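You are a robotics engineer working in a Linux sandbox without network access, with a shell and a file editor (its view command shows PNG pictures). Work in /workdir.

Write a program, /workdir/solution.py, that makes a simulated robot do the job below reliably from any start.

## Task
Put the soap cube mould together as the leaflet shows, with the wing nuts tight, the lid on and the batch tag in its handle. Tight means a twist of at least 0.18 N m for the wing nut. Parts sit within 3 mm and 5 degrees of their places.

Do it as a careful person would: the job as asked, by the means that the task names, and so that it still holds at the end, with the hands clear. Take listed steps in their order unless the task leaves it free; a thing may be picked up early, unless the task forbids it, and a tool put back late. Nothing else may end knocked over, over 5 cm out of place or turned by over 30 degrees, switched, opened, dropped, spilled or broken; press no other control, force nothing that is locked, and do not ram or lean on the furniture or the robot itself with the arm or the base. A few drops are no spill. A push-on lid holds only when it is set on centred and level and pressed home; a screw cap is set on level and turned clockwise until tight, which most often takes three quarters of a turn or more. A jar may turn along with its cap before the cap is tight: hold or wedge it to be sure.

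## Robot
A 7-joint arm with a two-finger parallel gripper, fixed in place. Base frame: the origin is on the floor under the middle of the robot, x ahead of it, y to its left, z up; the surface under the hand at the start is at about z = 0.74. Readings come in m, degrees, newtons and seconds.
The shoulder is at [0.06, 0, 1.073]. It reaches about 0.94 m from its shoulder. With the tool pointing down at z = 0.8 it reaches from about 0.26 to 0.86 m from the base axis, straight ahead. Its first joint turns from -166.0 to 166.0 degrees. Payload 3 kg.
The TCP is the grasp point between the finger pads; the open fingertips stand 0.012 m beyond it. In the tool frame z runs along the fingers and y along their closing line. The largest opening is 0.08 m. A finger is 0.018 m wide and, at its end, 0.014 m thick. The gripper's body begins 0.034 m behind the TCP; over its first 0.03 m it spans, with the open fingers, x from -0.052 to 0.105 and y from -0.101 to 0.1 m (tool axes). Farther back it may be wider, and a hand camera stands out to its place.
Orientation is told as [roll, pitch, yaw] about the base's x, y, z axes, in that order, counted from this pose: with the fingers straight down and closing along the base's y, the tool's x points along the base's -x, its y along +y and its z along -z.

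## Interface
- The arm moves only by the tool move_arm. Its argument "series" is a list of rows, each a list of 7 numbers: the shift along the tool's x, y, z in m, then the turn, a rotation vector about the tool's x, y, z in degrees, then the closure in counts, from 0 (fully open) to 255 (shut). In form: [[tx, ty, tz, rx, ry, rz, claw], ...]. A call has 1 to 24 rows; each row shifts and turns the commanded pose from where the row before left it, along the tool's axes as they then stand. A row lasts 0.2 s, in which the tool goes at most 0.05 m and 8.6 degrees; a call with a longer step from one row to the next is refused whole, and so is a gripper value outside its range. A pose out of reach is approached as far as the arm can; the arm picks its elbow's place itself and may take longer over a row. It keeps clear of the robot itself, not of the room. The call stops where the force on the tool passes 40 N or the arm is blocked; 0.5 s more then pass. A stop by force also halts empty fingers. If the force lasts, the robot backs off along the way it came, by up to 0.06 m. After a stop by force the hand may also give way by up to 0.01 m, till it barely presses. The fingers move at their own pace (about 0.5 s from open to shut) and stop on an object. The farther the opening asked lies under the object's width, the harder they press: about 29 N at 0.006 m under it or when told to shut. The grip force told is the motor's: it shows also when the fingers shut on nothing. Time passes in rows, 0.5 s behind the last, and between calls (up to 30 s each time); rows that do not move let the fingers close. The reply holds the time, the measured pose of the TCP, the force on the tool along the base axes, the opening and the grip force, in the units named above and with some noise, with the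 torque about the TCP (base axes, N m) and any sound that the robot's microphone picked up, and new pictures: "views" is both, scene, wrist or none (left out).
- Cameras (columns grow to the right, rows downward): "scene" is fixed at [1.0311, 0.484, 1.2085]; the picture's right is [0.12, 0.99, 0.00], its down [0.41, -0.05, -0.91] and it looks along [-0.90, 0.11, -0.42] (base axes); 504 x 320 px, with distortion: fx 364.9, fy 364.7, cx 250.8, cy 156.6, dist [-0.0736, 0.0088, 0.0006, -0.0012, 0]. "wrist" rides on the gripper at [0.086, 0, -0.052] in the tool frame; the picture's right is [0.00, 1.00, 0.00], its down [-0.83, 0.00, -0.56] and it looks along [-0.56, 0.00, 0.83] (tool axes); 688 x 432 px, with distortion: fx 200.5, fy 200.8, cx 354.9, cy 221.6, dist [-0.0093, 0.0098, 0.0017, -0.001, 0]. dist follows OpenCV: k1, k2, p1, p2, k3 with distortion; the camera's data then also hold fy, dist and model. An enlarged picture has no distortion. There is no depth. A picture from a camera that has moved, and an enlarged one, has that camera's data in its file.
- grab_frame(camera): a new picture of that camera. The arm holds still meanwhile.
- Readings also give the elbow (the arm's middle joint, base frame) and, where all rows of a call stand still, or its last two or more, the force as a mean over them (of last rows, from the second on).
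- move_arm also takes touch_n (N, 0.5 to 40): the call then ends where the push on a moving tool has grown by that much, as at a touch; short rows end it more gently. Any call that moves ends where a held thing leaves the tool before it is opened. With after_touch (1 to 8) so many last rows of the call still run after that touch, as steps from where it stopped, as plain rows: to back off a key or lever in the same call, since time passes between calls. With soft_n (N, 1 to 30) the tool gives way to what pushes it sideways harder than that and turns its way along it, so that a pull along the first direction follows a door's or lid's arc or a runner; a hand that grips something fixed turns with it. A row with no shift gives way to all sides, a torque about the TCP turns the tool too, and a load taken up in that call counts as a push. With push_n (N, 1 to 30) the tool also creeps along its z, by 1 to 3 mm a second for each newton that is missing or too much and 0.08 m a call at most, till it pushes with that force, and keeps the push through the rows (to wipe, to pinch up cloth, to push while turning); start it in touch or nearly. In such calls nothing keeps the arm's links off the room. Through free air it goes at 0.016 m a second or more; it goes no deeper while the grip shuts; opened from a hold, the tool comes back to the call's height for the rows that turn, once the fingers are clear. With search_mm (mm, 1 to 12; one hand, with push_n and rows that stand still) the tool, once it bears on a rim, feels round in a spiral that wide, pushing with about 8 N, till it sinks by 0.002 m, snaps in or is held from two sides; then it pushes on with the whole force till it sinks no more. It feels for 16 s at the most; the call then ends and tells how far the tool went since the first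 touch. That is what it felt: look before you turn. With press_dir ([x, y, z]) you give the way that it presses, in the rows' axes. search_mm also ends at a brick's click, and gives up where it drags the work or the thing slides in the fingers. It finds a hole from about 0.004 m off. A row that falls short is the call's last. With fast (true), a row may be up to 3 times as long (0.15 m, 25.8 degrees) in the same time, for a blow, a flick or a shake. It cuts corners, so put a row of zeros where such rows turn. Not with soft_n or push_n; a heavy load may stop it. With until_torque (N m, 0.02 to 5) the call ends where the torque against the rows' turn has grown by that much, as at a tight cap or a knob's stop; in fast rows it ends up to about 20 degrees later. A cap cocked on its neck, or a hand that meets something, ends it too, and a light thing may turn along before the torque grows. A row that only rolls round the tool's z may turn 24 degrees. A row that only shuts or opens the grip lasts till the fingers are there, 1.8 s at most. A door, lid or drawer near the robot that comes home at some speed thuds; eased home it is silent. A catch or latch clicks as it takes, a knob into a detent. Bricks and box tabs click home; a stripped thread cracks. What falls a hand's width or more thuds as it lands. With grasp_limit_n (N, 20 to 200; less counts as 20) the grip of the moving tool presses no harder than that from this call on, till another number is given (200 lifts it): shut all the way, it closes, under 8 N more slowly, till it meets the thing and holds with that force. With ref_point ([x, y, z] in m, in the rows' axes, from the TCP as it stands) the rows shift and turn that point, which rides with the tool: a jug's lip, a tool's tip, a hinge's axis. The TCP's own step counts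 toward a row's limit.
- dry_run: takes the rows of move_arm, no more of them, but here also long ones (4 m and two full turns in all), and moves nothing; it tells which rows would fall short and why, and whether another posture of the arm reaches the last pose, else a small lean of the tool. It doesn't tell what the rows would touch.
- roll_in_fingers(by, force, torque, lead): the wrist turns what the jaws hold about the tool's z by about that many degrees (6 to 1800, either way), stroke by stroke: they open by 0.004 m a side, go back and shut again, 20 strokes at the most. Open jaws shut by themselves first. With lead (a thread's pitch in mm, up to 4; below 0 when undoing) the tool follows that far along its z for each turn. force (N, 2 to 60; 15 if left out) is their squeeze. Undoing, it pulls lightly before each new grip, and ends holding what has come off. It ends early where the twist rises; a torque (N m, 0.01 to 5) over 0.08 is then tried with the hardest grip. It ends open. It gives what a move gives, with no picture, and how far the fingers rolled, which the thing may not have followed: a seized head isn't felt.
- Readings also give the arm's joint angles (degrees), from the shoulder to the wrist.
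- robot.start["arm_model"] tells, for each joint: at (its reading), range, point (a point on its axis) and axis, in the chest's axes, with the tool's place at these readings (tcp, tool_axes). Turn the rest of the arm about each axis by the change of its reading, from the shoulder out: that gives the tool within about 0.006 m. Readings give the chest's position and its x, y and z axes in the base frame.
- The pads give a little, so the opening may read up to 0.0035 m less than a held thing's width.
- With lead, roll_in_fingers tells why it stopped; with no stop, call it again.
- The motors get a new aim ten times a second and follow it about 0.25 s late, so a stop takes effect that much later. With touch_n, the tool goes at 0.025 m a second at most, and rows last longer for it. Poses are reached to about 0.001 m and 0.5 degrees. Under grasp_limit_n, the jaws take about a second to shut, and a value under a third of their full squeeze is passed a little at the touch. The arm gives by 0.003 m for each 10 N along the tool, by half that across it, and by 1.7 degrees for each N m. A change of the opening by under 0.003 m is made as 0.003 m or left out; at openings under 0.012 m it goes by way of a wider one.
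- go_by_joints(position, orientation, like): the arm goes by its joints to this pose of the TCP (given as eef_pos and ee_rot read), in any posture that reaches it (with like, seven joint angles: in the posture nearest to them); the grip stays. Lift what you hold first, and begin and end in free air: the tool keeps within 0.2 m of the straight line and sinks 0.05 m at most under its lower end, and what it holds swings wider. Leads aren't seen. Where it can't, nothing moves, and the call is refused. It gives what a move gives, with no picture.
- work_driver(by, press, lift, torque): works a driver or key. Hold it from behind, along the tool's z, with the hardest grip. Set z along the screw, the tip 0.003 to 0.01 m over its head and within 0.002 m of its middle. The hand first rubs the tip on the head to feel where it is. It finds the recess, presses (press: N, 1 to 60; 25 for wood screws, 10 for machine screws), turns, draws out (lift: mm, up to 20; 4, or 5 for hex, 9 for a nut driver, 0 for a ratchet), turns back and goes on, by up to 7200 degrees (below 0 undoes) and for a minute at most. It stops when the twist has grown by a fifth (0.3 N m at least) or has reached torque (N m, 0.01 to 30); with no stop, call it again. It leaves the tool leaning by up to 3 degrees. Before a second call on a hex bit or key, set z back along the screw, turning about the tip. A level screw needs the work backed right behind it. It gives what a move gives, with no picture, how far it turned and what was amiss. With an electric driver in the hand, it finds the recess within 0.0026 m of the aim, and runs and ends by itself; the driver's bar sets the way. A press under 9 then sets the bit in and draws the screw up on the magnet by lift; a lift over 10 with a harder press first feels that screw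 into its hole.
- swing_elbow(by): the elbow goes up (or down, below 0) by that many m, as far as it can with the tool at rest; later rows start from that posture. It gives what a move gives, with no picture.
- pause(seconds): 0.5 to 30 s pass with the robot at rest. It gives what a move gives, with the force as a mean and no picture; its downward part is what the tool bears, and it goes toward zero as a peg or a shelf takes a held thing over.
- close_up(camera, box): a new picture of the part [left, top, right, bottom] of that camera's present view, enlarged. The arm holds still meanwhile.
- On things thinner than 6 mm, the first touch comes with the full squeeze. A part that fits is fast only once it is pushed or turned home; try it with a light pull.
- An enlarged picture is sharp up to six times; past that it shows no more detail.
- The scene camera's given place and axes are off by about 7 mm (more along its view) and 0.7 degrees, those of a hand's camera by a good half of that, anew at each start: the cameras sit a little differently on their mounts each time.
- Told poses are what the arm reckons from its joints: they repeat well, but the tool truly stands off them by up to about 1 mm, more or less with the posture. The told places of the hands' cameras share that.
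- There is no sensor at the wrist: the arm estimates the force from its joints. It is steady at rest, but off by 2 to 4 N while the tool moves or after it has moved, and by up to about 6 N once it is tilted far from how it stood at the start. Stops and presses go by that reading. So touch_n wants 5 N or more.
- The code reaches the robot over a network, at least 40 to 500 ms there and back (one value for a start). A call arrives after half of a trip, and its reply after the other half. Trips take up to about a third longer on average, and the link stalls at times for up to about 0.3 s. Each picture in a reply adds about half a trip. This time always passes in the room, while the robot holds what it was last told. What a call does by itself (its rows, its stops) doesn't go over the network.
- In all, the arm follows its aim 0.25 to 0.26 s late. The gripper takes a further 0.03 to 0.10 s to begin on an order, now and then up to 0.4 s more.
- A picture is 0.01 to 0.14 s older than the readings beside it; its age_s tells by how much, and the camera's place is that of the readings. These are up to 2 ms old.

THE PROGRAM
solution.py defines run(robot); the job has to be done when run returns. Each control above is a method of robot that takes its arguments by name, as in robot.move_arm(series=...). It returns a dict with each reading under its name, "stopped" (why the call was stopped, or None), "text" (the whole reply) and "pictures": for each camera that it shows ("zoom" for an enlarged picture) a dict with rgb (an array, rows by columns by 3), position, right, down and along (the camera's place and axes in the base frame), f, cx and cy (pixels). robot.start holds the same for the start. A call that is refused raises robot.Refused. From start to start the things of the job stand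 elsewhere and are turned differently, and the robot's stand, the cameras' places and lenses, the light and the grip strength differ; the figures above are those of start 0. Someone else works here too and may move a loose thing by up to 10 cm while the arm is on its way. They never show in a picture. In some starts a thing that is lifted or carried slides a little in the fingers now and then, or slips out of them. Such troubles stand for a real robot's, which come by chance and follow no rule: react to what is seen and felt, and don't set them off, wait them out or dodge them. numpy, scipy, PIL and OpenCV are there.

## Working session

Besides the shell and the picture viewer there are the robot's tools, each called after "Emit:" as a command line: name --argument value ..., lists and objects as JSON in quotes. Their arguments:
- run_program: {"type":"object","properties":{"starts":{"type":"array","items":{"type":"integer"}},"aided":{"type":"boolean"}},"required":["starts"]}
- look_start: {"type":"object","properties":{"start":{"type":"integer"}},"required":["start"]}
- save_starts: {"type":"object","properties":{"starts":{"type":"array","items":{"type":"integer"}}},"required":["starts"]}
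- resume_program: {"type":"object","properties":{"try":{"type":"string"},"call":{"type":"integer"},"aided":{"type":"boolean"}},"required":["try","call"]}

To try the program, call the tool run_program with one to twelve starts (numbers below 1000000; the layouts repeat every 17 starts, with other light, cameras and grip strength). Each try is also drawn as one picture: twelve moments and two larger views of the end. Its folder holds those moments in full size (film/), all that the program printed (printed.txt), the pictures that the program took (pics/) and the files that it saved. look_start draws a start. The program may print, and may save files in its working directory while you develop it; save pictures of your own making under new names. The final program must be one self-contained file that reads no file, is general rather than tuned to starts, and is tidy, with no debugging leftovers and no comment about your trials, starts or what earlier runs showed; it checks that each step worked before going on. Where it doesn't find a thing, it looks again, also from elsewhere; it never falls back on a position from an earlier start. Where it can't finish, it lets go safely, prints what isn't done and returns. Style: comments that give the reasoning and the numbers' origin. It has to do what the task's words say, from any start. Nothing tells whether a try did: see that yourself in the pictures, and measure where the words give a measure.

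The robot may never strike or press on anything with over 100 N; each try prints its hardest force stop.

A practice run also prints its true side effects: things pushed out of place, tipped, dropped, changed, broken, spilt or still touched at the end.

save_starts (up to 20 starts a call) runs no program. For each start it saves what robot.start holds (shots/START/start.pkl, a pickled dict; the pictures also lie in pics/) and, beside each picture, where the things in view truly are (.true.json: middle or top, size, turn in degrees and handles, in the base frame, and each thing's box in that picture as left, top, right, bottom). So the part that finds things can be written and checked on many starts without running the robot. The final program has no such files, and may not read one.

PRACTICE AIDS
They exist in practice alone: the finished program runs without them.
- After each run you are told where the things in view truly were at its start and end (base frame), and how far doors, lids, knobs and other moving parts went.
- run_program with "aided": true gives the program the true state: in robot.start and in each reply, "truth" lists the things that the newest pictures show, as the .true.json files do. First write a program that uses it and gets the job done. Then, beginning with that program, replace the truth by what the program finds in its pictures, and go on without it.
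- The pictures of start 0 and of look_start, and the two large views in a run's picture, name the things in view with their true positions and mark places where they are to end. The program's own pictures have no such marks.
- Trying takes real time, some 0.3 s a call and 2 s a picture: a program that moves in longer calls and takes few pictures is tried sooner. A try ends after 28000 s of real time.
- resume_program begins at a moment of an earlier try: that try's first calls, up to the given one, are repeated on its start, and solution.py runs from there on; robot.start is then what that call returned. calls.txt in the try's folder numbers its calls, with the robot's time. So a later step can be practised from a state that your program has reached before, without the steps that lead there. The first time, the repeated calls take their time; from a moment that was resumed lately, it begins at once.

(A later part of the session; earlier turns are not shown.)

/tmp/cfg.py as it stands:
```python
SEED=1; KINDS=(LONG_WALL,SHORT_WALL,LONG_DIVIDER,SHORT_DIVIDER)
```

```bash
cd /workdir && cat src/i_nuts.py
```

```text
# ----------------------------------------------------------------------------------------- wing nuts

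WING_SPAN, WING_WIDEST, HUB_WIDTH = 0.033, 14.4 * MM, 16.6 * MM  # the span, its height over the foot; the hub
PITCH = 1.25 * MM  # of an M8 thread
HAND_BODY = draw_hand(0).points[draw_hand(0).points[:, 2] < -0.03]
SWINGS = (0, 30, -30, 60, -60, 90, -90, 120, -120, 150, -150, 180)


class NutGrasp:
    """The tool on a nut that lies any way. The jaws close on the wings' tips or across the hub, and the hand
    leans by `pitch` about their line, to the side where the nut's top leans by `tilt`.

    For the last of the arm's reach, they may come `askew` and take only the nearest 8 mm, which is mostly a wing.
    """

    def __init__(self, nut, on_hub, side, pitch, end, askew=None):
        self.on_hub, self.pitch, self.hull = on_hub, pitch, apply(nut.place, NUT_HULL)
        # Only a grasp along a line of the nut that is about level holds it as it lies.
        slopes = np.degrees(np.arcsin(np.abs(nut.place[2, :2])))
        self.level = slopes[on_hub] <= max(27, slopes.min()) and askew is None
        width, height = (HUB_WIDTH, 6 * MM) if on_hub else (WING_SPAN, WING_WIDEST)
        touched = apply(nut.place, (0, 0, height) + np.outer((-0.5, 0.5), np.eye(3)[on_hub]) * width)
        frame = standing(touched.mean(axis=0), heading(nut.place[:3, on_hub]) + side + (askew or 0))
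        across = apply(inv(frame), self.hull)[:, 1]
        self.frame, self.width = frame @ shift(y=(across.min() + across.max()) / 2), np.ptp(across)
        self.tilt = np.degrees(np.arctan2(frame[:3, 0] @ nut.place[:3, 2], nut.place[2, 2]))
        # The fingers' lowest corner goes 5 mm under what they touch, or else right to the ground.
        self.to_ground = touched[:, 2].min() - 5 * MM < self.hull[:, 2].min() and askew is None
        deepest = max(touched[:, 2].min() - 5 * MM, self.hull[:, 2].min()) - frame[2, 3]
        # Leaning pads begin at that corner. The nut goes where their middle is 3 mm over it, or 2 mm at the ground.
        slope, over = np.tan(np.radians(max(pitch, 1))), (2 if self.to_ground else 3) * MM
        beside = (min(over / slope, 2 * FINGER_SIDE) - over * slope) / 2
        self.tool = (self.frame @ shift(beside, 0, deepest) @ turn('y', pitch) @ shift(-FINGER_SIDE, 0, FINGER_END)
                     @ turn('z', end) @ DOWN)
        if askew is not None:
            sideways, _, depths = apply(inv(self.tool), self.hull).T
            self.tool = self.tool @ shift(z=min(0, depths[np.abs(sideways) < FINGER_SIDE].min(initial=1) + 8 * MM - FINGER_END))

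    def carried(self, spot, swing, tipping):
        """The motion that tips nut and tool about the jaws' line, swings them round, and lowers them onto a spot."""
        motion = turn('z', yaw_of(self.frame) + swing) @ turn('y', tipping) @ inv(self.frame)
        corners = apply(self.tool, FINGER_CORNERS)
        return shift(*spot) @ shift(z=-apply(motion, np.r_[self.hull, corners])[:, 2].min()) @ motion


def nut_grasps(nut, askew=None):
    return [NutGrasp(nut, *choice, askew) for choice in itertools.product((0, 1), (90, -90), range(0, 51, 5), (0, 180))]


class NutFitter:
    """Stands the wing nuts up, starts them on their studs, and runs them down."""
    STROKE = 210       # degrees: half a turn, and the 30 that the open fingers need to reach the wings
    STROKE_START = -170  # the last joint's angle at the start of a stroke; it ends 80 degrees from its other stop
    PLAY = 0.009       # m by which the jaws are wider than a nut that they come down on
    TWIST = 0.4        # N m: the 0.18 asked for, and the 0.2 by which the reading wanders in a turn

    def __init__(self, arm, bench):
        self.arm, self.bench = arm, bench

    # Taking a nut

    def fits_there(self, tool, width, nut, full_depth=False):
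        """Whether the hand has room. Unless it needs the full depth, a finger may land on the mat's edge 7 mm early."""
        bench, opening = self.bench, width + self.PLAY
        return (bench.ground.headroom(apply(tool, HAND_BODY)) > 3 * MM and self.arm.spare_reach(tool) > 0
                and hand_clear(tool, opening, bench.around(nut) + bench.snags)
                and hand_clear(raised(tool, (3.5 if full_depth else 8.5) * MM), opening, bench.fixtures) and self.arm.reaches(tool))

    def can_take(self, grasp, nut):
        return self.fits_there(grasp.tool, grasp.width, nut, grasp.to_ground)

    def upright_grasp(self, nut, place, grasp):
        """The tool's pose for taking a nut that stands at this place; None if the hand has no room."""
        tools = (upright(place) @ way @ grasp for way in BOTH_WAYS)
        return max((tool for tool in tools if self.fits_there(tool, WING_SPAN, nut, True)), key=self.arm.wrist_room, default=None)

    def roomy_spots(self, nut, grasp):
        """Bare spots where this grasp has room however a standing nut is turned; the roomiest come first."""
        ground = self.bench.ground
        best = np.argsort(0.1 * np.linalg.norm(ground.bare - nut.place[:3, 3], axis=1) - np.minimum(ground.room, 0.08))
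        roomy = (spot for spot in ground.bare[best[::4]]
                 if all(self.upright_grasp(nut, standing(spot, yaw), grasp) is not None for yaw in range(0, 180, 30)))
        return list(itertools.islice(roomy, 16))

    def plan_righting(self, nut, spots):
        """How to take a nut with the hand leaning one way and set it on its foot leaning the other way.

        Let go at under 50 degrees, a nut falls onto its foot; 25 leaves room for error. One that lies on its
        wings, at 123 degrees, is too far over for that. It is first laid on its side, and that exactly, or it
        rocks back.
        Returns the grasp, the tool's pose for setting it down, and the spot.
        """
        def miss(grasp, back):
            left = abs(grasp.tilt - grasp.pitch - back)
            return 8 * abs(left - 92) if abs(grasp.tilt) > 108 else left

        def cost(choice):
            """A standing nut is held deepest by its hub; by the tips it follows a tipping better."""
            grasp, back = choice
            second_best = grasp.on_hub != (tilt_of(nut.place) < 5)
            return 0.7 * miss(*choice) + 9 * max(miss(*choice) - 25, 0) + grasp.pitch + 0.6 * abs(back) + 10 * second_best

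        grasps = [grasp for grasp in nut_grasps(nut) if grasp.level and self.can_take(grasp, nut)]
        choices = [choice for choice in itertools.product(grasps, range(-45, 51, 5)) if miss(*choice) < 42]
        for (grasp, back), spot, swing in itertools.product(sorted(choices, key=cost), spots, SWINGS):
            setting = grasp.carried(spot, swing, -grasp.pitch - back) @ grasp.tool
            if self.fits_there(setting, grasp.width, nut):
                dbg('  right nut', grasp.width * 1e3, 'tilt', grasp.tilt, 'leans', grasp.pitch, back, 'swing', swing, spot * 1e3)
                return grasp, setting, spot
        return None

    def plan_shift(self, nut, spots):
        """How to carry a nut, lying as it does, to where the hand has the room and reach to lean far over it."""
        grasps = sorted(nut_grasps(nut), key=lambda grasp: (not grasp.level, grasp.pitch))
        grasps += [grasp for askew in (0, 10, -10, 20, -20, 30, -30, 45, -45, 60, -60, 75, -75, 90) for grasp in nut_grasps(nut, askew)]
        takings = list(itertools.islice((grasp for grasp in grasps if self.can_take(grasp, nut)), 4))
        leaning = [grasp for grasp in grasps[::-1] if grasp.level and grasp.tilt > 0 and grasp.pitch >= 35]
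        for then, spot, swing, grasp in itertools.product(leaning, spots, SWINGS, takings):
            carried = grasp.carried(spot, swing, 0)
            # The nut may settle 10 degrees off.
            later = [shift(*spot) @ turn('z', off) @ shift(*-spot) @ carried @ then.tool for off in (-10, 10)]
            if all(self.fits_there(tool, then.width, nut) for tool in later) and self.fits_there(carried @ grasp.tool, grasp.width, nut):
                dbg('  shift nut', grasp.width * 1e3, 'tilt', grasp.tilt, 'leans', grasp.pitch, 'then', then.pitch, 'swing', swing, spot * 1e3)
                return grasp, carried @ grasp.tool, spot
        return None

    def grip(self, nut, tool, width, to_ground=False):
        """Comes down on a nut until the fingers are there or meet the ground, and lifts it."""
        arm = self.arm
        arm.travel(raised(tool, 0.05), tool)
        arm.jaws(0.06)
        level = standing(apply(nut.place, NUT_MIDDLE[:3, 3]), 0)
        slide = Freedom([nut], (0.002, 0.002, 0, 0, 0, 3), (0.004, 0.004, 0, 0, 0, 8), level)
        fit = Fit([arm.look(level[:3, 3] + 0.03 * np.r_[np.eye(3), -np.eye(3)])], [slide], self.bench.around(nut))
        dbg('  over nut', mmdeg(slide.step), fit.support)
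        if fit.support < 0.5:
            raise Trouble('a wing nut is not where it was')
        tool = slide.motion @ tool
        arm.jaws(width + self.PLAY)
        if arm.move(raised(tool, 0.025)):
            raise Trouble('the hand met something over a wing nut')
        if not arm.move(raised(tool, 0.005), speed=0.025, touch_n=6):
            arm.move(raised(tool, -2 * MM * to_ground), speed=0.006, touch_n=5.5)
        dbg('  at nut', mmdeg(to_step(inv(tool) @ arm.tool)), arm.force)
        if to_ground and arm.tool[2, 3] > tool[2, 3] + 4 * MM:
            self.bench.note_snag(tool, width + self.PLAY)
            raise Trouble('the fingers met something beside a wing nut')
        arm.grip(width + self.PLAY)
        self.bench.loose.remove(nut)
        arm.move(raised(arm.aim, 0.025), speed=0.04)
        dbg('  lifted', arm.opening * 1e3, arm.force)
        if arm.opening < MM:
            raise Trouble('the fingers missed the wing nut')

    def move(self, nut, grasp, setting, spot):
        arm = self.arm
        self.grip(nut, grasp.tool, grasp.width, grasp.to_ground)
        arm.travel(raised(setting, 0.02), setting)
        if not arm.move(raised(setting, 0.004), speed=0.025, touch_n=6):
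            arm.move(raised(setting, -0.003), speed=0.006, touch_n=5)
        dbg('  set down', mmdeg(to_step(inv(setting) @ arm.tool)), arm.force)
        arm.release()
        arm.move(raised(arm.aim, 0.03), speed=0.06)
        nut = self.bench.measure_nut(spot)
        if nut is None:
            raise Trouble('a wing nut is not where it was set down')
        self.bench.loose.append(nut)

    def take(self, grasp):
        """Lifts a nut that stands on its foot with this grasp; if there is none, one is first set down that way."""
        bench = self.bench
        for _ in range(6):
            nuts = sorted((part for part in bench.loose if part.shape is NUT), key=lambda nut: tilt_of(nut.place))
            for nut in nuts:
                tool = self.upright_grasp(nut, nut.place, grasp) if tilt_of(nut.place) < 5 else None
                if tool is not None:
                    return self.grip(nut, tool, WING_SPAN)
            plans = ((nut, planner(nut, self.roomy_spots(nut, grasp)))
                     for planner in (self.plan_righting, self.plan_shift) for nut in nuts)
            nut, plan = next(((nut, plan) for nut, plan in plans if plan), (None, None))
            if nut is None:
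                raise Trouble('the hand finds no room at a wing nut' if nuts else 'no wing nut was found')
            self.move(nut, *plan)
        raise Trouble('a wing nut would not stand')

    # On the stud

    def plan_start(self, stud):
        """The grasp on the wings' tips, and the yaws through which it can turn the nut on this stud.

        At the end of its reach the hand has to lean outward, which leaves less of a turn.
        """
        yaws = self.arm.bearing(stud[:3, 3]) - np.arange(self.STROKE_START, 100, 6)
        for pitch in (0, 8, 12, 16, 20):
            # The tips lie as deep on the pads as leaves 2 mm between the fingers and the ground.
            grasp = shift(z=WING_WIDEST) @ turn('y', -pitch) @ shift(z=pitch / 8 * MM) @ DOWN
            reached = [yaw for yaw in yaws if self.arm.reaches(standing(stud[:3, 3], yaw) @ shift(z=0.008) @ grasp)]
            if len(reached) > 16:
                return turn('z', -90) @ grasp, reached[0] + 90, reached[-1] + 90
        raise Trouble('a stud is out of reach')

    def start(self, seat):
        """Sets a nut on its stud and turns it in the grip till the thread has taken."""
        arm, bench = self.arm, self.bench
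        grasp, first, last = self.plan_start(bench.base @ seat.place)
        dbg('===== nut', seat.place[:2, 3], 'pitch', tilt_of(grasp @ DOWN), 'yaws', first, last, 't', arm.reply['t'])
        self.take(grasp)
        if not arm.holds(WING_SPAN):
            raise Trouble('the fingers missed the tips of the wings')
        in_hand = inv(grasp)

        def tool_over(base, height, yaw):
            return standing(apply(base @ seat.place, (0, 0, height)), yaw) @ inv(in_hand)

        # It is carried round the mould, out of whose cells the fingers couldn't get it.
        over = tool_over(bench.base, seat.entry + 0.008, first)
        corner = apply(bench.base, (np.copysign(0.2, seat.place[0, 3]), -0.14, 0.1))
        with contextlib.suppress(Trouble):
            arm.travel(arm.overhead(tool_pose(corner, first - 90 + arm.bearing(corner) - arm.bearing(over[:3, 3]))))
        base, in_hand = bench.bring(NUT, in_hand, inv(bench.base) @ over @ in_hand)
        dbg('  in hand', mmdeg(to_step(grasp @ in_hand)))
        if tilt_of(arm.tool @ in_hand) > 8:
            raise Trouble('a wing nut has swivelled in the fingers')
        if not arm.move(tool_over(base, seat.entry + 0.003, first), speed=0.025, touch_n=10, rest=1):
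            arm.move(tool_over(base, seat.entry - 0.005, first), speed=0.006, touch_n=6)
        dbg('  on stud', mmdeg(to_step(inv(standing((base @ seat.place)[:3, 3], first)) @ arm.tool @ in_hand)), arm.force)
        height = (inv(base @ seat.place) @ arm.tool @ in_hand)[2, 3]
        # It meets the stud's tip within 2 mm of where that is expected, unless it isn't held as it seems to be.
        if abs(height - seat.entry) > 0.004:
            raise Trouble('a wing nut has not met its stud')
        lead = PITCH * (first - last) / 360
        arm.move(tool_over(base, height - 0.0005, first))
        arm.follow([tool_over(base, height - 0.0005 - lead * part, first + part * (last - first))
                    for part in np.linspace(0, 1, round((first - last) / 7))[1:]], rest=1)
        dbg('  turned ', mmdeg(to_step(inv(standing((base @ seat.place)[:3, 3], last)) @ arm.tool @ in_hand)), arm.force, arm.torque)
        arm.release()
        arm.move(arm.within_reach(raised(arm.aim, 0.03)), speed=0.08)

    def run_down(self, stud, wings, height):
        """Drives the nut with the open fingers astride its hub, as with a key. True once it takes the full twist."""
        arm = self.arm
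        bearing = arm.bearing(stud)

        def tool(height, yaw, lean):
            """The tool leans about the height at which it meets the wings."""
            frame = standing(stud + (0, 0, WING_WIDEST), bearing) @ turn('y', -lean)
            return frame @ standing((0, 0, height - WING_WIDEST), yaw - bearing) @ DOWN

        # Down, the fingers end over the seated hub; up, they clear the wings of a nut that has just taken.
        down, up = HUB_HEIGHT * MM + FINGER_END, 0.046
        lean = next((lean for lean in range(15) if arm.reaches(tool(down, bearing, lean))), 15)
        last = bearing - self.STROKE_START - self.STROKE
        yaw = last + 50 + (wings - last - 50) % 180
        arm.travel(tool(up, yaw, lean))
        arm.jaws(HUB_WIDTH + 0.0034)
        tight, free_strokes = False, (height - 1.5 * MM) / (PITCH / 2)
        for stroke in range(16):
            if arm.move(tool(down, yaw, lean), speed=0.025, touch_n=8):
                break
            # A stop takes effect 0.25 s late, so the strokes that may meet the bar go slowly.
            if arm.roll(yaw - last, pace=23.5 if stroke < free_strokes else 4, until_torque=self.TWIST):
                # A stop at speed can be a jolt: the twist is tried again slowly, from clear of the wings.
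                arm.roll(-10)
                dbg('  free', arm.torque, tool_yaw(arm.tool))
                tight = 'torque' in (arm.roll(36, pace=1.5, until_torque=self.TWIST) or '')
                dbg('  tight', tight, 'stroke', stroke, 'lean', lean, arm.torque, arm.force, tool_yaw(arm.tool), arm.opening * 1e3)
                break
            yaw = last + self.STROKE
            arm.move(tool(down, last + 5, lean), tool(up, last + 5, lean))
            arm.roll(5 - self.STROKE, rest=1)
        arm.move(arm.aim @ turn('z', -8), arm.aim @ turn('z', -8) @ shift(z=-0.03))
        return tight

    def see_on_stud(self, seat):
        stud = (self.bench.base @ seat.place)[:3, 3]
        nut = self.bench.measure_nut(stud + NUT_MIDDLE[:3, 3], stud[2] + np.array([0, 0.004, 0.008]))
        return nut if nut is not None and np.linalg.norm(nut.place[:2, 3] - stud[:2]) < 0.008 else None

    def put_in(self, seat, again):
        """On a second try the stud is looked at first: it may have its nut already."""
        bench = self.bench
        if not again or self.see_on_stud(seat) is None:
            if again or not any(part.shape is NUT for part in bench.loose):
                bench.survey(with_nuts=True)
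            self.start(seat)
        tight = False
        for _ in range(5):
            nut, stud = self.see_on_stud(seat), (bench.base @ seat.place)[:3, 3]
            if nut is None:
                raise Trouble('a wing nut has come off its stud')
            # The camera puts a seated nut 0.8 mm high.
            height = nut.place[2, 3] - stud[2] - 0.8 * MM
            if tight and height < MM:
                bench.built.append(Part(NUT, standing(seat.place[:3, 3], yaw_of(inv(bench.base) @ nut.place)), seat.place))
                return
            tight = self.run_down(np.r_[nut.place[:2, 3], stud[2]], yaw_of(nut.place), height)
        raise Trouble('a wing nut would not come tight')
```

```bash
cd /workdir && cat src/b_shapes.py
```

```text
# ------------------------------------------------------------------------------ the parts' drawings

class Shape:
    """A thing as a camera sees it: pieces of edge, round rods, and convex solids that hide edges.

    It is drawn in mm, with the origin in the middle of its foot, x along it and z up.
    """
    FACES = 12  # every solid is padded to this many faces, so that all are tested in one array

    def __init__(self, name, size, piece=7.0):
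        self.name, self.size, self.piece = name, np.array(size) * MM, piece
        self.points, self.reaches = np.zeros((0, 3)), np.zeros((0, 3))
        self.solids, self.rods = np.zeros((0, self.FACES, 4)), []
        self.middle = shift(z=self.size[2] / 2)
        self.radii = np.sqrt(np.sum(self.size ** 2) - self.size ** 2) / 2  # of its corners, about each axis

    def line(self, a, b):
        a, b = np.array(a, float), np.array(b, float)
        count = max(1, round(np.linalg.norm(b - a) / self.piece))
        along = (np.arange(count)[:, None] + 0.5) / count
        self._add(a + along * (b - a), np.tile(0.3 * (b - a) / count, (count, 1)))

    def loop(self, corners):
        for a, b in zip(corners, [*corners[1:], corners[0]]):
            self.line(a, b)

    def rectangle(self, half_x, half_y, z, y=0.0):
        self.loop([(i * half_x, y + j * half_y, z) for i, j in ((1, 1), (-1, 1), (-1, -1), (1, -1))])

    def ring(self, centre, radius, count=12):
        angle = (np.arange(count) + 0.5) * 2 * np.pi / count
        spoke = radius * np.c_[np.cos(angle), np.sin(angle), 0 * angle]
        self._add(centre + spoke, 0.12 * np.cross((0, 0, 1), spoke))

    def solid(self, corners):
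        # 0.15 mm undersize, so that a solid doesn't hide its own visible edges.
        faces = np.unique(ConvexHull(np.array(corners, float)).equations.round(5), axis=0)
        faces[:, 3] = (faces[:, 3] + 0.15) * MM
        self.solids = np.concatenate([self.solids, [np.resize(faces, (self.FACES, 4))]])

    def block(self, xs, ys, zs):
        self.solid(list(itertools.product(xs, ys, zs)))

    def prism(self, xs, ys, zs):
        """A block with all its edges."""
        self.block(xs, ys, zs)
        for a, b in itertools.combinations(itertools.product(xs, ys, zs), 2):
            if np.count_nonzero(np.subtract(a, b)) == 1:
                self.line(a, b)

    def box(self, half_x, half_y, low, high):
        self.prism((-half_x, half_x), (-half_y, half_y), (low, high))

    def rod(self, x, y, heights, radii):
        """An upright cylinder or cone: where its outline lies depends on the camera."""
        angles = np.arange(10) * np.pi / 5
        self.solid([(x + r * np.cos(a), y + r * np.sin(a), z) for z, r in zip(heights, radii) for a in angles])
        count = max(2, round((heights[1] - heights[0]) / self.piece))
        for part in (np.arange(count) + 0.5) / count:
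            z, radius = (np.interp(part, (0, 1), ends) for ends in (heights, radii))
            self.rods.append(np.array([x, y, z, radius, 0.3 * (heights[1] - heights[0]) / count]) * MM)

    def _add(self, points, reaches):
        self.points = np.r_[self.points, points * MM]
        self.reaches = np.r_[self.reaches, reaches * MM]

    def edges(self, eye):
        """The middles and half lengths of all pieces of edge, for a camera at `eye` (shape's frame)."""
        if not self.rods:
            return self.points, self.reaches
        rods = np.array(self.rods)
        side = unit(np.cross((0, 0, 1), eye - rods[:, :3])) * rods[:, 3:4]
        up = rods[:, 4:] * (0, 0, 1)
        return np.r_[self.points, rods[:, :3] + side, rods[:, :3] - side], np.r_[self.reaches, up, up]

    def corners(self):
        x, y, z = self.size
        return np.array(list(itertools.product((-x / 2, x / 2), (-y / 2, y / 2), (0, z))))


CROSS_X = (-61.1, -20.4, 20.4, 61.1)  # where the short dividers stand: five cells along the mould
CROSS_Y = (-20.5, 20.5)               # where the long dividers stand: three cells across it
STUD_X, STUD_Y, STUD_TOP = 124.7, 70.0, 68.5
END_GROOVE_X = 106.2                  # the middle of the grooves that take the short walls
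WALL_HEIGHT, BAR_HEIGHT, BASE_HEIGHT, LINER = 50.0, 10.0, 20.0, 0.7
DIVIDER_HEIGHT, RIB_HEIGHT, LID_HEIGHT, SLOT_DEPTH = 44.0, 6.0, 36.0, 13.8
HUB_HEIGHT, THROAT = 10.1, 4.0


def slot(x):
    """A divider's slot: 4 mm wide, with a 6.6 mm mouth. (mouth, side, side, mouth) along x."""
    return x - 3.3, x - 2, x + 2, x + 3.3


def teeth(half, cuts):
    """What is left between the cuts, each as (mouth, side, side, mouth) along x."""
    return np.r_[-half, -half, np.ravel(cuts), half, half].reshape(-1, 4)[:, [1, 0, 3, 2]]


def draw_wall(name, length, thickness, cuts, depth, bevel=0.0):
    """A wall with upright grooves in its -y face; they widen in their top 4 mm. Its ends may be bevelled in their last 4 mm."""
    shape = Shape(name, (length, thickness, WALL_HEIGHT))
    half, back, top, throat = length / 2, thickness / 2, WALL_HEIGHT, WALL_HEIGHT - THROAT
    floor = depth - back

    def flank(side, mouth):
        """The corners (x, z) of an end or of a groove's side, from the foot up."""
        heel = np.clip(side, bevel - half, half - bevel)
        return [(heel, 0), *[(side, THROAT)] * int(heel != side), *[(side, throat)] * int(mouth != side), (mouth, top)]

    def piece(flanks, ys, face):
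        shape.solid([(x, y, z) for corners in flanks for x, z in corners for y in ys])
        for corners in flanks:
            for (x0, z0), (x1, z1) in zip(corners, corners[1:]):
                shape.line((x0, face, z0), (x1, face, z1))

    piece([flank(x, x) for x in (-half, half)], (floor, back), back)
    outline, foot = [(half, back, top), (-half, back, top)], [(half - bevel, back, 0), (bevel - half, back, 0)]
    for mouth_0, side_0, side_1, mouth_1 in teeth(half, cuts):
        flanks = flank(side_0, mouth_0), flank(side_1, mouth_1)
        piece(flanks, (-back, floor + 1), -back)
        for corners, end, z in ((outline, -1, top), (foot, 0, 0)):
            corners += [(flanks[k][end][0], y, z) for k, y in ((0, floor), (0, -back), (1, -back), (1, floor))]
        for side, mouth in ((side_0, mouth_0), (side_1, mouth_1)):
            if side != mouth:
                shape.line((side, -back, throat), (side, floor, throat))
    shape.loop(outline)
    shape.loop(foot)
    return shape


def draw_long_wall():
    wide = (98.3, 99.6, 112.75, 112.75)  # only its inner side has a lead-in
    shape = draw_wall('long wall', 276, 20, [[-x for x in wide[::-1]], *map(slot, CROSS_X), wide], 6.0)
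    for x in (-STUD_X, STUD_X):
        shape.ring((x, 0, WALL_HEIGHT), 4.6)
    return shape


def draw_divider(name, length, crossings, slots_up):
    """A 3 mm plate, 44 mm high, slotted to half its height."""
    shape = Shape(name, (length, 3, 44))
    half = length / 2
    spine, rim = (0, 44) if slots_up else (44, 0)
    throat = rim + (-3 if slots_up else 3)
    shape.block((-half, half), (-1.5, 1.5), (spine, 22))
    outline = [(half, spine), (-half, spine)]
    for mouth_0, side_0, side_1, mouth_1 in teeth(half, [slot(x) for x in crossings]):
        shape.block((mouth_0, mouth_1), (-1.5, 1.5), (spine, rim))
        outline += [(side_0, 22), (side_0, throat), (mouth_0, rim), (mouth_1, rim), (side_1, throat), (side_1, 22)]
    for y in (-1.5, 1.5):
        shape.loop([(x, y, z) for x, z in outline])
    for x, z in outline:
        if z == 44:
            shape.line((x, -1.5, z), (x, 1.5, z))
    return shape


def draw_plain(name, size, piece=7.0):
    shape = Shape(name, size, piece)
    shape.box(size[0] / 2, size[1] / 2, 0, size[2])
    return shape


def draw_bar():
    shape = draw_plain('clamp bar', (172, 35.8, BAR_HEIGHT))
    for x in (-STUD_Y, STUD_Y):
        shape.ring((x, 0, BAR_HEIGHT), 4.8)
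    return shape


def draw_base():
    """Unlike the others it has its origin in its top face, on which the mould is built."""
    shape = Shape('base', (290, 180, STUD_TOP))
    shape.box(144.8, 89.8, -16.5, 0)
    shape.rectangle(100.15, 60.15, LINER)
    for x, y in itertools.product((-STUD_X, STUD_X), (-STUD_Y, STUD_Y)):
        shape.rod(x, y, (0, STUD_TOP - 1), (4, 4))
        shape.ring((x, y, STUD_TOP), 3, 8)
    return shape


def draw_lid():
    """The pane is clear: it hides nothing, and the ribs under it show."""
    shape = Shape('lid', (209, 160, LID_HEIGHT))
    for z in (RIB_HEIGHT, RIB_HEIGHT + 4):
        shape.rectangle(104.5, 79.9, z)
    for y in (-53.4, 53.4):
        shape.rectangle(98.2, 4.9, RIB_HEIGHT, y)
    shape.box(46, 9.5, RIB_HEIGHT + 4, LID_HEIGHT)
    shape.rectangle(38, 2.65, LID_HEIGHT)
    return shape


def draw_nut():
    shape = Shape('wing nut', (33, 17, 19), piece=3.0)
    shape.rod(0, 0, (0, HUB_HEIGHT), (8.3, 7.5))
    for z, radius in ((0, 8.3), (HUB_HEIGHT, 7.5)):
        shape.ring((0, 0, z), radius, 16)
        shape.ring((0, 0, z), 4.25)
    wing = ((6.7, HUB_HEIGHT), (10.6, 19.0), (14.4, 19.0), (16.5, 14.4), (13.8, 6.2), (8.0, 3.2))
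    for side in (-1, 1):
        shape.solid([(side * x, y, z) for x, z in wing for y in (-1.7, 1.7)])
        for (x0, z0), (x1, z1) in zip(wing, wing[1:]):
            shape.line((side * x1, -1.7, z1), (side * x1, 1.7, z1))
            for y in (-1.7, 1.7):
                shape.line((side * x0, y, z0), (side * x1, y, z1))
    return shape


def draw_wrist():
    """All the room that the wrist may take, in the tool's frame: it is 120 mm thick and stands 88 mm off to any side."""
    shape = Shape('wrist', (0, 0, 0))
    shape.rod(0, 0, (-210, -147), (160, 112))
    shape.ring((0, 0, -147), 112, 24)
    return shape


WRIST = draw_wrist()
BASE = draw_base()
LONG_WALL = draw_long_wall()
SHORT_WALL = draw_wall('short wall', 129.7, 11.7, [slot(y) for y in CROSS_Y], 4.5, bevel=2.0)
LONG_DIVIDER = draw_divider('long divider', 207, CROSS_X, slots_up=True)
SHORT_DIVIDER = draw_divider('short divider', 130, CROSS_Y, slots_up=False)
BAR = draw_bar()
LID = draw_lid()
TAG = draw_plain('batch tag', (74, 2.2, 50), piece=5.0)
NUT = draw_nut()
RACKS = {plate: draw_plain('rack', (plate.size[0] / MM + 10, 13, 12)) for plate in (LONG_DIVIDER, SHORT_DIVIDER, TAG)}
SNAG = draw_plain('snag', (6, 6, 6))
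BAR_REST = draw_plain('rest', (8, 36, 8))  # one stands 40 mm to each side of a bar's middle
RACK_SCREEN = Shape('screen', (0, 0, 0))   # only there to hide a plate's foot, with room for the plate to be off
RACK_SCREEN.block((-130, 130), (-30, 30), (-5, 12.5))
# The table, from a point on its front edge. Only 180 mm of that edge are drawn.
TABLE_SLAB = Shape('table', (2600, 1400, 0))
TABLE_SLAB.block((-1300, 300), (0, 700), (-150, 0))
TABLE_SLAB.line((10, 0, 0), (190, 0, 0))
FINGER_END, FINGER_SIDE = 12.3 * MM, 9.3 * MM  # from the TCP
FINGER_CORNERS = ((-FINGER_SIDE, 0, FINGER_END), (FINGER_SIDE, 0, FINGER_END))


@functools.lru_cache
def draw_hand(opening):
    """The fingers, the body and the camera on its stalk, in the tool's frame; the opening is in mm."""
    shape = Shape('hand', (0, 0, 0))
    inner = opening / 2
    for side in (-1, 1):
        shape.prism((-9.3, 9.3), (side * inner, side * (inner + 14.5)), (-7, 12.3))
        shape.solid([(x, side * (inner + y), z)
                     for x in (-11, 11) for y, z in ((8, -6), (15, -6), (27, -27), (27, -34), (10, -34))])
    shape.prism((-21, 21), (-101, 101), (-42, -34))
    shape.prism((-32, 32), (-101, 101), (-110, -42))
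    shape.prism((-52, -32), (-25, 25), (-110, -45))
    shape.prism((32, 105), (-45, 45), (-90, -38))
    return shape


class Part:
    """A shape at a place. Of a part in the mould, `seat` is the place where it belongs. One that has `fallen`
    may lie any way; all others stand on their foot."""

    def __init__(self, shape, place, seat=None, fallen=False):
        self.shape, self.place, self.seat, self.fallen = shape, place, seat, fallen

    def middle(self):
        return (self.place @ self.shape.middle)[:3, 3]

    def corners(self):
        return apply(self.place, self.shape.corners())

    def stands_over(self, point, margin):
        return np.max(ConvexHull(self.corners()[:, :2]).equations @ (*point[:2], 1)) < margin

    def solids(self):
        """The solids as faces (a, b, c, d); inside is where all of a solid's faces give less than zero."""
        return self.shape.solids @ inv(self.place)

    def gaps(self, points):
        """About how far each point is from the part; below zero it is inside."""
        solids = self.solids()
        depths = (points @ solids[..., :3].reshape(-1, 3).T).reshape(len(points), -1, Shape.FACES) + solids[..., 3]
        return depths.max(axis=2).min(axis=1)

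    def gap_to(self, others):
        """About the least distance to the other parts."""
        pairs = (pair for other in others for pair in ((self, other), (other, self)))
        return min((one.gaps(apply(other.place, other.shape.points)).min() for one, other in pairs), default=1.0)

    def moved(self, slide):
        return Part(self.shape, shift(*slide) @ self.place, fallen=True)
```

```bash
cd /workdir && cat runs/059_start7/dbg.txt | cut -c1-200 | awk '/\[2[3-9][0-9]\|/ || /\[3[0-9][0-9]\|/' | head -90
```

```text
[233|168]   mould [ 0.27 -0.11  0.74 -0.06  0.02  0.01] 0.85 | part [ 0.08  0.08 -0.04  0.08 -0.03 -0.  ] 0.83 232
[233|169]   mould [ 0.27 -0.11  0.74 -0.06  0.02  0.01] 0.85 | part [ 0.09  0.08 -0.05  0.08 -0.03 -0.  ] 0.83 232
[233|169]   down  [0. 0. 0.] [-0.5   0.3  41.12 -0.25 -0.02  0.23] [ 0.  -1.7  1.5] lowest -29.94
[238|170]   mould [-0.02  0.32  0.68 -0.09  0.03 -0.03] 0.84 | part [-0.03 -0.06 -0.21  0.11  0.1   0.05] 0.87 171
[238|171]   mould [-0.02  0.32  0.68 -0.09  0.03 -0.03] 0.84 | part [-0.02 -0.07 -0.23  0.1   0.12  0.04] 0.87 171
[238|171]   down  [0. 0. 0.] [ 0.15 -0.21 -0.53 -0.23  0.07  0.09] [-0.7 -1.7  4.4] lowest -29.71
[242|172]   mould [-0.26 -0.21  0.38 -0.07  0.05  0.01] 0.85 | part [ 0.11  0.13 -0.13 -0.01  0.09  0.08] 0.9 268
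[242|173]   mould [-0.26 -0.21  0.38 -0.07  0.05  0.01] 0.85 | part [ 0.11  0.13 -4.13 -0.01  0.09  0.08] 0.9 268
[242|173]   in seat [ 0.36  1.45 -0.49  0.05  0.04  0.21] 0.9
[242|173] ===== long divider grasp -80 -16 12 42.0 yaw 174 way 0.0  t 431.6
[246|174]   part  [-3.76 -3.89 -0.3  -0.02  0.04 -0.26] 0.81 0.76 134
[251|174]   lifted 2.2 [ 0.4 -1.  -0.4] [-0.01 -0.18  0.03]
[253|174] INJECTED DROP 0.76
[254|174] PRINT injected long divider; looking again
[259|181]   mould again [ 0.38 -0.05  0.27  0.06  0.04  0.1 ] [np.float64(0.77), np.float64(0.77), np.float64(0.35), np.float64(0.77), np.float64(0.29), np.float64(0.48), np.float64(0.27)]
[263|182]   mould [ 0.03  0.2   0.02 -0.08 -0.04 -0.05] 0.79 | part [-0.81 -0.56  0.35  0.2  -0.25 -0.66] 0.2 252
[263|183]   mould [ 0.03  0.19  0.04 -0.08 -0.04 -0.05] 0.79 | part [-0.04  0.01 -3.26  0.1  -2.89 -0.28] 0.17 237
[263|184]   mould [ 0.03  0.18  0.04 -0.06 -0.04 -0.05] 0.79 | part [ 0.4   0.79  6.1  -0.22  0.17  0.57] 0.3 283
[263|185]   mould [ 0.03  0.18  0.05 -0.07 -0.04 -0.05] 0.79 | part [ 0.24  0.68 -5.78 -0.2   0.13  0.46] 0.3 285
[263|186]   mould [ 0.03  0.18  0.07 -0.07 -0.03 -0.05] 0.78 | part [-0.85  0.07  2.98 -0.35 -3.66  0.05] 0.28 317
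[263|186]   in seat [ 0.47  1.68 22.03 -0.15  0.2   0.82] 0.3
[278|187]   mat [-0.81 -4.48 -0.   -0.   -0.   -0.42]
[288|214]   mat [-1.59  1.17 -0.   -0.    0.    0.26]
[288|266]   measured long divider near [144.52 726.44 769.02] at [174.21 692.74 801.15] tilt 91.53 yaw -6.6 fallen True 0.84
[288|266] survey 5 views, missing ['wing nut']
[288|266] ===== drag long divider by [-127.15   14.71    0.  ] lean 0.0 yaw 0.0 at [-44.92  -0.33  14.78]
[293|266]    stopped: stopped in row 1: the force on the tool changed by as much as was aske [-0.8 -1.1  1.1] [ 0.19 -0.18  0.05] 0.0
[293|266]   on top [ 0.08  1.01 -1.06 -0.3  -0.1  -0.2 ] [-0.8 -1.1  1.1]
[294|266]   dragged [-126.58   14.01  -29.44] [0.5 0.6 1.4]
[306|267]   mat [-3.25 -1.08 -0.   -0.   -0.   -0.38]
[306|315]   measured long divider near [ 47.06 707.45 801.15] at [140.92 683.4  796.55] tilt 89.27 yaw 0.44 fallen True 0.84
[306|315] ===== drag long divider by [-92.92  24.14   0.  ] lean 0.0 yaw 0.0 at [-44.45   0.16  14.91]
[311|315]    stopped: stopped in row 2: the force on the tool changed by as much as was aske [-0.4 -0.7  0.2] [ 0.   -0.24 -0.09] 0.0
[311|315]   on top [ 0.05  0.48 -1.03  0.2   0.1  -0.2 ] [-0.4 -0.7  0.2]
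[312|315]   dragged [-92.25  24.68 -21.87] [ 0.9 -0.8  2.1]
[324|316]   mat [-0.26 -0.17 -0.   -0.   -0.   -0.09]
[324|364]   measured long divider near [ 48.01 707.54 796.55] at [139.5  688.23 796.64] tilt 89.56 yaw -176.71 fallen True 0.87
[324|364] ===== drag long divider by [-94.    19.49   0.  ] lean 0.0 yaw 0.0 at [-44.4    0.09  14.93]
[329|364]    stopped: stopped in row 2: the force on the tool changed by as much as was aske [-0.4 -2.4  1.5] [ 0.13 -0.11 -0.04] 0.0
[329|364]   on top [-0.38 -0.13 -0.2   0.    0.    0.  ] [-0.4 -2.4  1.5]
[330|364]   dragged [-94.02  18.77 -21.6 ] [ 0.8 -1.1  0.4]
[342|365]   mat [ 0.02  0.07 -0.   -0.   -0.    0.11]
[342|413]   measured long divider near [ 45.5  707.72 796.64] at [143.03 689.11 796.58] tilt 90.52 yaw 3.43 fallen True 0.59
[342|413] PRINT the long divider is not where it was moved to; looking again
[345|420]   mould again [ -5.8  -15.48   0.28  -0.01  -0.14   5.63] [np.float64(0.36), np.float64(0.76), np.float64(0.27), np.float64(0.27), np.float64(0.76), np.float64(0.49), np.float64(0.28)]
[349|421]   mould [ 0.23  0.37  0.3  -0.09 -0.09 -0.04] 0.8 | part [ 0.66 -0.46 -0.37  0.14 -0.39 -0.45] 0.25 234
[349|422]   mould [ 0.23  0.38  0.3  -0.09 -0.09 -0.04] 0.8 | part [-0.77  0.76 -6.71  0.15  1.87  0.3 ] 0.24 215
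[349|423]   mould [ 0.24  0.38  0.28 -0.08 -0.09 -0.04] 0.8 | part [ 0.6  -0.22  4.53 -0.08 -0.36 -0.4 ] 0.34 286
[349|424]   mould [ 0.24  0.37  0.29 -0.08 -0.09 -0.04] 0.79 | part [ 0.16 -0.28 -6.56 -0.16  0.31 -0.41] 0.32 288
[349|425]   mould [ 0.24  0.37  0.29 -0.06 -0.1  -0.03] 0.79 | part [-0.8  -0.17  3.93 -0.59 -0.2  -0.25] 0.32 297
[349|425]   in seat [ 0.6   0.42 20.21 -0.   -0.27 -0.22] 0.34
[367|426]   mat [ 1.96  0.3  -0.   -0.   -0.    0.2 ]
[377|453]   mat [-1.77 -0.15 -0.   -0.   -0.   -0.17]
[377|506]   measured long divider near [138.33 711.59 769.02] at [142.99 688.9  796.93] tilt 90.04 yaw 3.4 fallen True 0.61
[377|506] survey 6 views, missing ['wing nut']
[377|506] ===== drag long divider by [-95.83  -5.7    0.  ] lean 12.0 yaw 180.0 at [-9.72  0.38 14.97]
[381|506]    stopped: stopped in row 24: the force on the tool changed by as much as was ask [-0.2 -1.6  3.4] [ 0.23 -0.19  0.06] 0.0
[381|506]   on top [ 0.29 -0.22  0.21 -0.1   0.   -0.  ] [-0.2 -1.6  3.4]
[382|506]   dragged [-90.87  -4.98 -23.05] [ 1.4 -0.4  4.2]
[394|507]   mat [-0.54  0.05 -0.   -0.   -0.   -0.01]
[394|564]   measured long divider near [ 47.16 683.2  796.93] at [-24.67 667.14 770.92] tilt 96.37 yaw -94.52 fallen True 0.36
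[394|564] PRINT the long divider is not where it was moved to; looking again
[397|571]   mould again [-131.4   -36.54    1.66   -0.2     0.11   81.62] [np.float64(0.16), np.float64(0.5), np.float64(0.2), np.float64(0.16), np.float64(0.5), np.float64(0.3), np.float64(0.17)]
```

```bash
cd /workdir && cat dev/dv.py | head -80; cat dev/cfg.py; cat dev/x_inject.py; cat dev/build.py
```

```text
import sys,pickle,glob,json,time,os
for f in sorted(glob.glob('/workdir/src/*.py')): exec(compile(open(f).read(),f,'exec'))
from PIL import Image, ImageDraw
np.set_printoptions(precision=2,suppress=True,linewidth=170)
MT=pose((.086,-.0016,-.0518),Rotation.from_matrix(np.array([[0,1,0],[-.827,0,-.5622],[-.5622,0,.827]]).T).as_matrix())
def overlay(view,things,others=(),scale=2,crop=False,hand=False,gain=1.):
    im=cv2.resize(np.clip(view.rgb*gain,0,255).astype(np.uint8),None,fx=scale,fy=scale,interpolation=cv2.INTER_CUBIC)
    if hand and len(view.hand):
        u,v=np.meshgrid(np.arange(0,view.extent[0],4),np.arange(0,view.extent[1],4)); uv=np.c_[u.ravel(),v.ravel()]
        P=apply(view.camera,np.c_[(uv-view.centre)/view.focal,np.ones(len(uv))])
        for q in uv[view.hidden(P,view.hand)]: cv2.circle(im,tuple(int(a) for a in (q+.5)*scale),1,(255,0,255),-1)
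    e=Edges(view,things,others,.001) if things else None
    if e is not None and len(e.points):
        g,w=e.match(np.zeros(len(e.points)),np.hypot(1,.4*MM/e.pixel_size))
        for p,n,ww in zip(e.pixels,e.normals,w):
            t=np.array([n[1],-n[0]])*2.5/scale; a=((p-t+.5)*scale-.5)*16; b=((p+t+.5)*scale-.5)*16
            cv2.line(im,tuple(int(x) for x in a),tuple(int(x) for x in b),(0,255,0) if ww>.5 else (255,255,0) if ww>.15 else (255,0,0),1,cv2.LINE_AA,4)
        if crop:
            lo=np.maximum((e.pixels.min(0)-15)*scale,0).astype(int); hi=((e.pixels.max(0)+15)*scale).astype(int); im=im[lo[1]:hi[1],lo[0]:hi[0]]
    return im
def sheet(ims,out='/workdir/m1.png',width=1500,labels=None):
    x=y=h=0; pos=[]
    for i in ims:
        if x+i.shape[1]>width and x>0: x=0;y+=h+3;h=0
        pos.append((x,y)); x+=i.shape[1]+3; h=max(h,i.shape[0])
    W=Image.new('RGB',(max(p[0]+i.shape[1] for p,i in zip(pos,ims)),y+h)); d=ImageDraw.Draw(W)
    for k,(p,i) in enumerate(zip(pos,ims)):
        W.paste(Image.fromarray(np.ascontiguousarray(i).astype(np.uint8)),p)
        if labels: d.text((p[0]+2,p[1]+2),str(labels[k]),fill=(255,255,0))
    W.save(out)
def mmdeg(step): return np.array(step)*[1e3,1e3,1e3,1,1,1]
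def dbg(*a): print(*a)
def load(run,idx):
    "picture dict of call idx in a run folder"
    f=glob.glob(f'/workdir/runs/{run}/pics/{idx:03d}_*.json')[-1]; d=json.load(open(f)); d['rgb']=np.array(Image.open(f[:-5]+'.png').convert('RGB')); return d
def zooms(run): return [int(os.path.basename(f)[:3]) for f in sorted(glob.glob(f'/workdir/runs/{run}/pics/*_zoom.json'))]
def pics(run): return [int(os.path.basename(f)[:3]) for f in sorted(glob.glob(f'/workdir/runs/{run}/pics/*.json'))]
SHN={s.name:s for s in (BASE,LONG_WALL,SHORT_WALL,LONG_DIVIDER,SHORT_DIVIDER,BAR,LID,TAG,NUT)}
def rundir(run): return sorted(glob.glob(f'/workdir/runs/{run}*'))[0]
def nth(run,k):
    f=sorted(glob.glob(rundir(run)+'/pics/*_zoom.json'),key=lambda f:int(os.path.basename(f).split('_')[0]))[k]; d=json.load(open(f)); d['rgb']=np.array(Image.open(f[:-5]+'.png').convert('RGB')); return d
def fits(run): return pickle.load(open(rundir(run)+'/fits.pkl','rb'))
def refit(run,k):
    "views, freedoms, others of a recorded fit"
    f=fits(run)[k]; P=[Part(SHN[n],p) for n,p in f['parts']]; V=[View(nth(run,o),c,t,op) for o,c,t,op in f['views']]
    return V,[Freedom([P[i] for i in idx],sp,se,pv,None if v is None else V[v]) for idx,sp,se,pv,v,_ in f['freedoms']],[Part(SHN[n],p) for n,p in f['others']]
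def show_fit(fit,scale=1.5,gain=1.2,crop=False):
    return [overlay(v,[Part(p.shape,fit.place_of(p,v)) for p in fit.parts],fit.others,scale=scale,gain=gain,crop=crop) for v in fit.views]
SURVEY={s:(f'013_start{s}' if s in (1,2,5,6,7) else f'014_start{s}') for s in range(17)}
def survey(s):
    run=SURVEY[s]; d=pickle.load(open(rundir(run)+'/survey.pkl','rb'))
    d['views']=[View(nth(run,o),c,t,op) for o,t,c,op in d['views']]; return d
SH={'long mould wall':LONG_WALL,'short mould wall':SHORT_WALL,'long divider':LONG_DIVIDER,'short divider':SHORT_DIVIDER,'clamp bar':BAR,'mould lid':LID,'batch tag':TAG,'wing nut':NUT}
def true_parts(s):
    th={}
    for t in survey_truth(s): th[(t['name'],tuple(t['centre']))]=t
    for c in ('scene','wrist'):
        for t in json.load(open(f'/workdir/shots/{s}/pics/000_{c}.true.json'))['things']: th[(t['name'],tuple(t['centre']))]=t
    out=[]
    for t in th.values():
        if t['name'] in SH:
            sh=SH[t['name']]; p=Part(sh,standing(np.array(t['centre'])-(0,0,sh.size[2]/2),t['yaw']-(90 if sh is BAR else 0))); p.t=t
            if not any(q.shape is sh and distance(q.place,p.place)<.003 for q in out): out.append(p)
    return out
def survey_truth(s): return pickle.load(open(rundir(SURVEY[s])+'/survey.pkl','rb'))['truth']
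class _R: pass
def restore(run,call):
    "arm, bench (as saved at that call) and the call log"
    d=rundir(run); L=pickle.load(open(d+'/rec.pkl','rb')); r=_R(); r.start=L[0][2]
    for p,sh in zip(('wrist','scene'),((432,688,3),(320,504,3))): r.start['pictures'][p]['rgb']=np.zeros(sh)
    arm=Arm(r); s=pickle.loads(pickle.load(open(d+'/states.pkl','rb'))[call]); arm.mount,arm.room_camera=s['mount'],s['room']
    bench=Bench(arm); bench.base=s['base']; bench.mat=raised(s['base'],-.02); bench.white=s['white']; bench.built=[Part(SHN[n],p,q) for n,p,q in s['built']]; bench.loose=[Part(SHN[n],p) for n,p in s['loose']]
    return arm,bench,L
def views_of(run,arm,L,a,b,camera='wrist'):
    out=[]; w=.08
    for i,(n,k,r) in enumerate(L[:b+1]):
        w=r.get('gripper_width',w)
        if i>=a and n=='close_up' and k['camera']==camera:
            p=nth(run,r['pictures']['zoom']['ordinal'])
            if camera=='wrist': t=told_camera(p)@inv(arm.told_mount); out.append(View(p,t@arm.mount,t,w))
SEED=7
KINDS=(None,LONG_DIVIDER,LONG_DIVIDER,SHORT_DIVIDER,BAR,NUT,LID,TAG)
def drop_on_way(arm,target,f,speed=.2):
    arm.rise(); a=arm.aim; b=arm.overhead(target); d=b[:3,3]-a[:3,3]
    dy=np.clip(wrap(tool_yaw(b)-tool_yaw(a)),-arm.wrist_room(a)+10,arm.wrist_room(a)-10)
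    P=lambda u: arm.within_reach(shift(*(a[:3,3]+u*d))@turn('z',u*dy)@pose(rotation=a[:3,:3]))
    n=int(max(3,np.linalg.norm(d)/(.2*speed),abs(dy)/7)); path=[P((k+1)/n) for k in range(n)]
    steps=[to_step(inv(p)@q) for p,q in zip([a,*path],path)][:24]; k=int(f*len(steps))
    op=int(round(255*(1-(arm.opening+.02)/.08)))
    r=arm.call('move_arm',series=[[*map(float,s),arm.claw if i<k else op] for i,s in enumerate(steps)])
    arm.claw=op; arm._read(r); arm.aim=arm.tool; arm.load=None; dbg('INJECTED DROP',round(f,2))

def drop_rising(arm,h):
    a=arm.aim; n=max(1,int(round(h/.03))); path=[arm.within_reach(raised(a,.03*(k+1))) for k in range(min(n+1,6))]
    steps=[to_step(inv(p)@q) for p,q in zip([a,*path],path)]
    op=int(round(255*(1-(arm.opening+.012)/.08)))
    r=arm.call('move_arm',series=[[*map(float,s),arm.claw if i<n-1 else op] for i,s in enumerate(steps)])
    arm.claw=op; arm._read(r); arm.aim=arm.tool; arm.load=None; dbg('INJECTED DROP',n)
TRIES=5
def run(robot):
    arm=Arm(robot); bench=Bench(arm); todo=[*WALLS_AND_DIVIDERS,*BARS,NUTS[0],*LID_AND_TAG]
    rng=np.random.default_rng(int(abs(arm.tool[0,3])*1e4)+SEED)
    pending=[]
    for sh in KINDS:
        if sh is None: sh=(LONG_WALL,SHORT_WALL)[rng.integers(2)]
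        pending.append(rng.choice([s for s in todo if s.shape is sh and s not in pending]))
    _bring=Bench.bring
    def bring(self,shape,in_hand,place):
        if todo[0] in pending:
            pending.remove(todo[0]); load=arm.load; u=rng.random(); goal=bench.base@place@inv(in_hand)
            if u<.55 and shape is not NUT: drop_rising(arm,rng.uniform(.02,.16))
            elif u<.88: drop_on_way(arm,goal,rng.uniform(.05,.9))
            else:
                arm.travel(arm.within_reach(raised(goal,.02))); arm.jaws(arm.opening+.012); dbg('INJECTED DROP over seat')
            arm.jaws(0); arm.load=load; raise Trouble('injected '+shape.name)
        return _bring(self,shape,in_hand,place)
    Bench.bring=bring
    arm.unhook(); bench.find_base(); bench.calibrate(); bench.first_survey()
    while todo:
        try: work(arm,bench,todo)
        except Trouble as e:
            print('GAVE UP',todo[0].shape.name,e); let_go(arm); s=todo.pop(0); KIT[s.shape]-=1
            if s.shape in (LONG_WALL,SHORT_WALL,LID,BAR): break
    let_go(arm)
"""build.py [extra.py] [--embed name=file.pkl] : dev build (with recorder); build.py --final : clean build"""
import sys,glob,re,base64,zlib,pickle
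src=''.join(open(f).read() for f in sorted(glob.glob('/workdir/src/*.py')))
if '--final' in sys.argv:
    out=[l for l in src.split('\n') if not l.strip().startswith('dbg(')]
    src='\n'.join(out).rstrip('\n')+'\n'
else:
    src+='\nimport base64 as _b64, zlib as _zl\nEMB={}\n'
    for f in sys.argv[1:]:
        if '=' in f:
            n,p=f.split('=')
            if ':' in p: p,k=p.split(':'); raw=pickle.load(open(p,'rb'))[int(k)]
            else: raw=open(p,'rb').read()
            src+=f"EMB[{n!r}]=_zl.decompress(_b64.b64decode({base64.b64encode(zlib.compress(raw)).decode()!r}))\n"
        else: src+='\n'+open(f).read()
    src+=open('/workdir/dev/rec.py').read()
compile(src,'solution.py','exec'); open('/workdir/solution.py','w').write(src)
```

```bash
cd /workdir && sed -n 80,140p dev/dv.py; ls runs/059_start7 | head -20; cat dev/t50.py | head -50
```

```text
            if camera=='wrist': t=told_camera(p)@inv(arm.told_mount); out.append(View(p,t@arm.mount,t,w))
            else: out.append(View(p,arm.room_camera))
    return out

def add_fixtures(run,arm,bench,L):
    S=pickle.load(open(rundir(run)+'/states.pkl','rb')); k=min(S); s=pickle.loads(S[k]); V=views_of(run,arm,L,0,k)
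    if len(V)>40 or not s['built']==[]: pass
    V=[v for v in V if abs(tilt_of(v.tool@DOWN)-20)<1 and v.eye[2]>1.09][-5:] if not s['built'] else V
    floor=raised(s['base'],-.02); bench.mat=floor
    mat,bench.table=find_mat_and_table(V,floor@FIELD_MIDDLE,FIELD,bench.white); bench.fixtures=[mat,bench.table]
    for n,p in s['loose']:
        sh=SHN[n]; foot=raised(p,floor[2,3]-p[2,3])
        if sh in RACKS: bench.fixtures.append(Part(RACKS[sh],foot))
        elif sh is BAR: bench.fixtures+=[Part(BAR_REST,foot@shift(x)) for x in (-.04,.04)]
def restore2(run,call=None):
    "with the saved fixtures; call = last state at or before it"
    S=pickle.load(open(rundir(run)+'/states.pkl','rb')); k=max(c for c in S if call is None or c<=call); arm,bench,L=restore(run,k); s=pickle.loads(S[k])
    for p,f in zip(bench.loose,s['fallen']): p.fallen=f
    for n,size,p in s['fixtures']:
        sh=TABLE_SLAB if n=='table' else BAR_REST if n=='rest' else next(r for r in RACKS.values() if abs(r.size[0]-size[0])<.001) if n=='rack' else draw_plain(n,size/MM,25)
        bench.fixtures.append(Part(sh,p))
    bench.table=bench.fixtures[1]
    return arm,bench,L
calls.txt
dbg.txt
film
film.png
fits.pkl
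pics
printed.txt
rec.pkl
solution.py
states.pkl
# offline plans for the fallen parts collected in 053 (and the cached 049/050 ones via t47)
exec(open('/workdir/dev/dv.py').read())
def dbg(*a): 
    if '====' in a[0]: print(' ',a[0][6:],*[round(float(x)) if isinstance(x,float) else np.round(x) if isinstance(x,np.ndarray) else x for x in a[2:]],end=' ')
for d in sorted(glob.glob('/workdir/runs/053*'))[int(sys.argv[1])::2]:
    run=os.path.basename(d); arm,bench,L=restore2(run); B=Builder(arm,bench)
    for e in pickle.load(open(d+'/coll.pkl','rb')):
        if not e['fallen'] or e['support']<.6: continue
        sh=SHN[e['name']]; part=Part(sh,e['place'],fallen=True); bench.loose=[Part(SHN[n],p,fallen=f) for n,p,f in e['loose']]
        part=Part(sh,raised(part.place,-min(0,part.gap_to(bench.fixtures[:2]))),fallen=True)
        seat=next(s for s in [*WALLS_AND_DIVIDERS,*BARS,*LID_AND_TAG][::-1] if s.shape is sh); t0=time.time()
        print(run[9:],e['call'],sh.name,'tilt %.0f'%tilt_of(part.place),(apply(inv(bench.base),part.middle())*1e3).round(),end=' ')
        pl=plan(arm,part,HOLDS[sh],bench.base@seat.place,seat.ways,seat.entry,bench.obstacles())
        if pl: g=pl[0]; print('DIRECT',round(g.along*1e3),g.pitch,g.roll,round(g.height*1e3),end=' ')
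        elif not (B.plan_lay_out(part) or B.plan_drag(part)): print('NONE',end=' ')
        print('%.0fs'%(time.time()-t0),flush=True)
```

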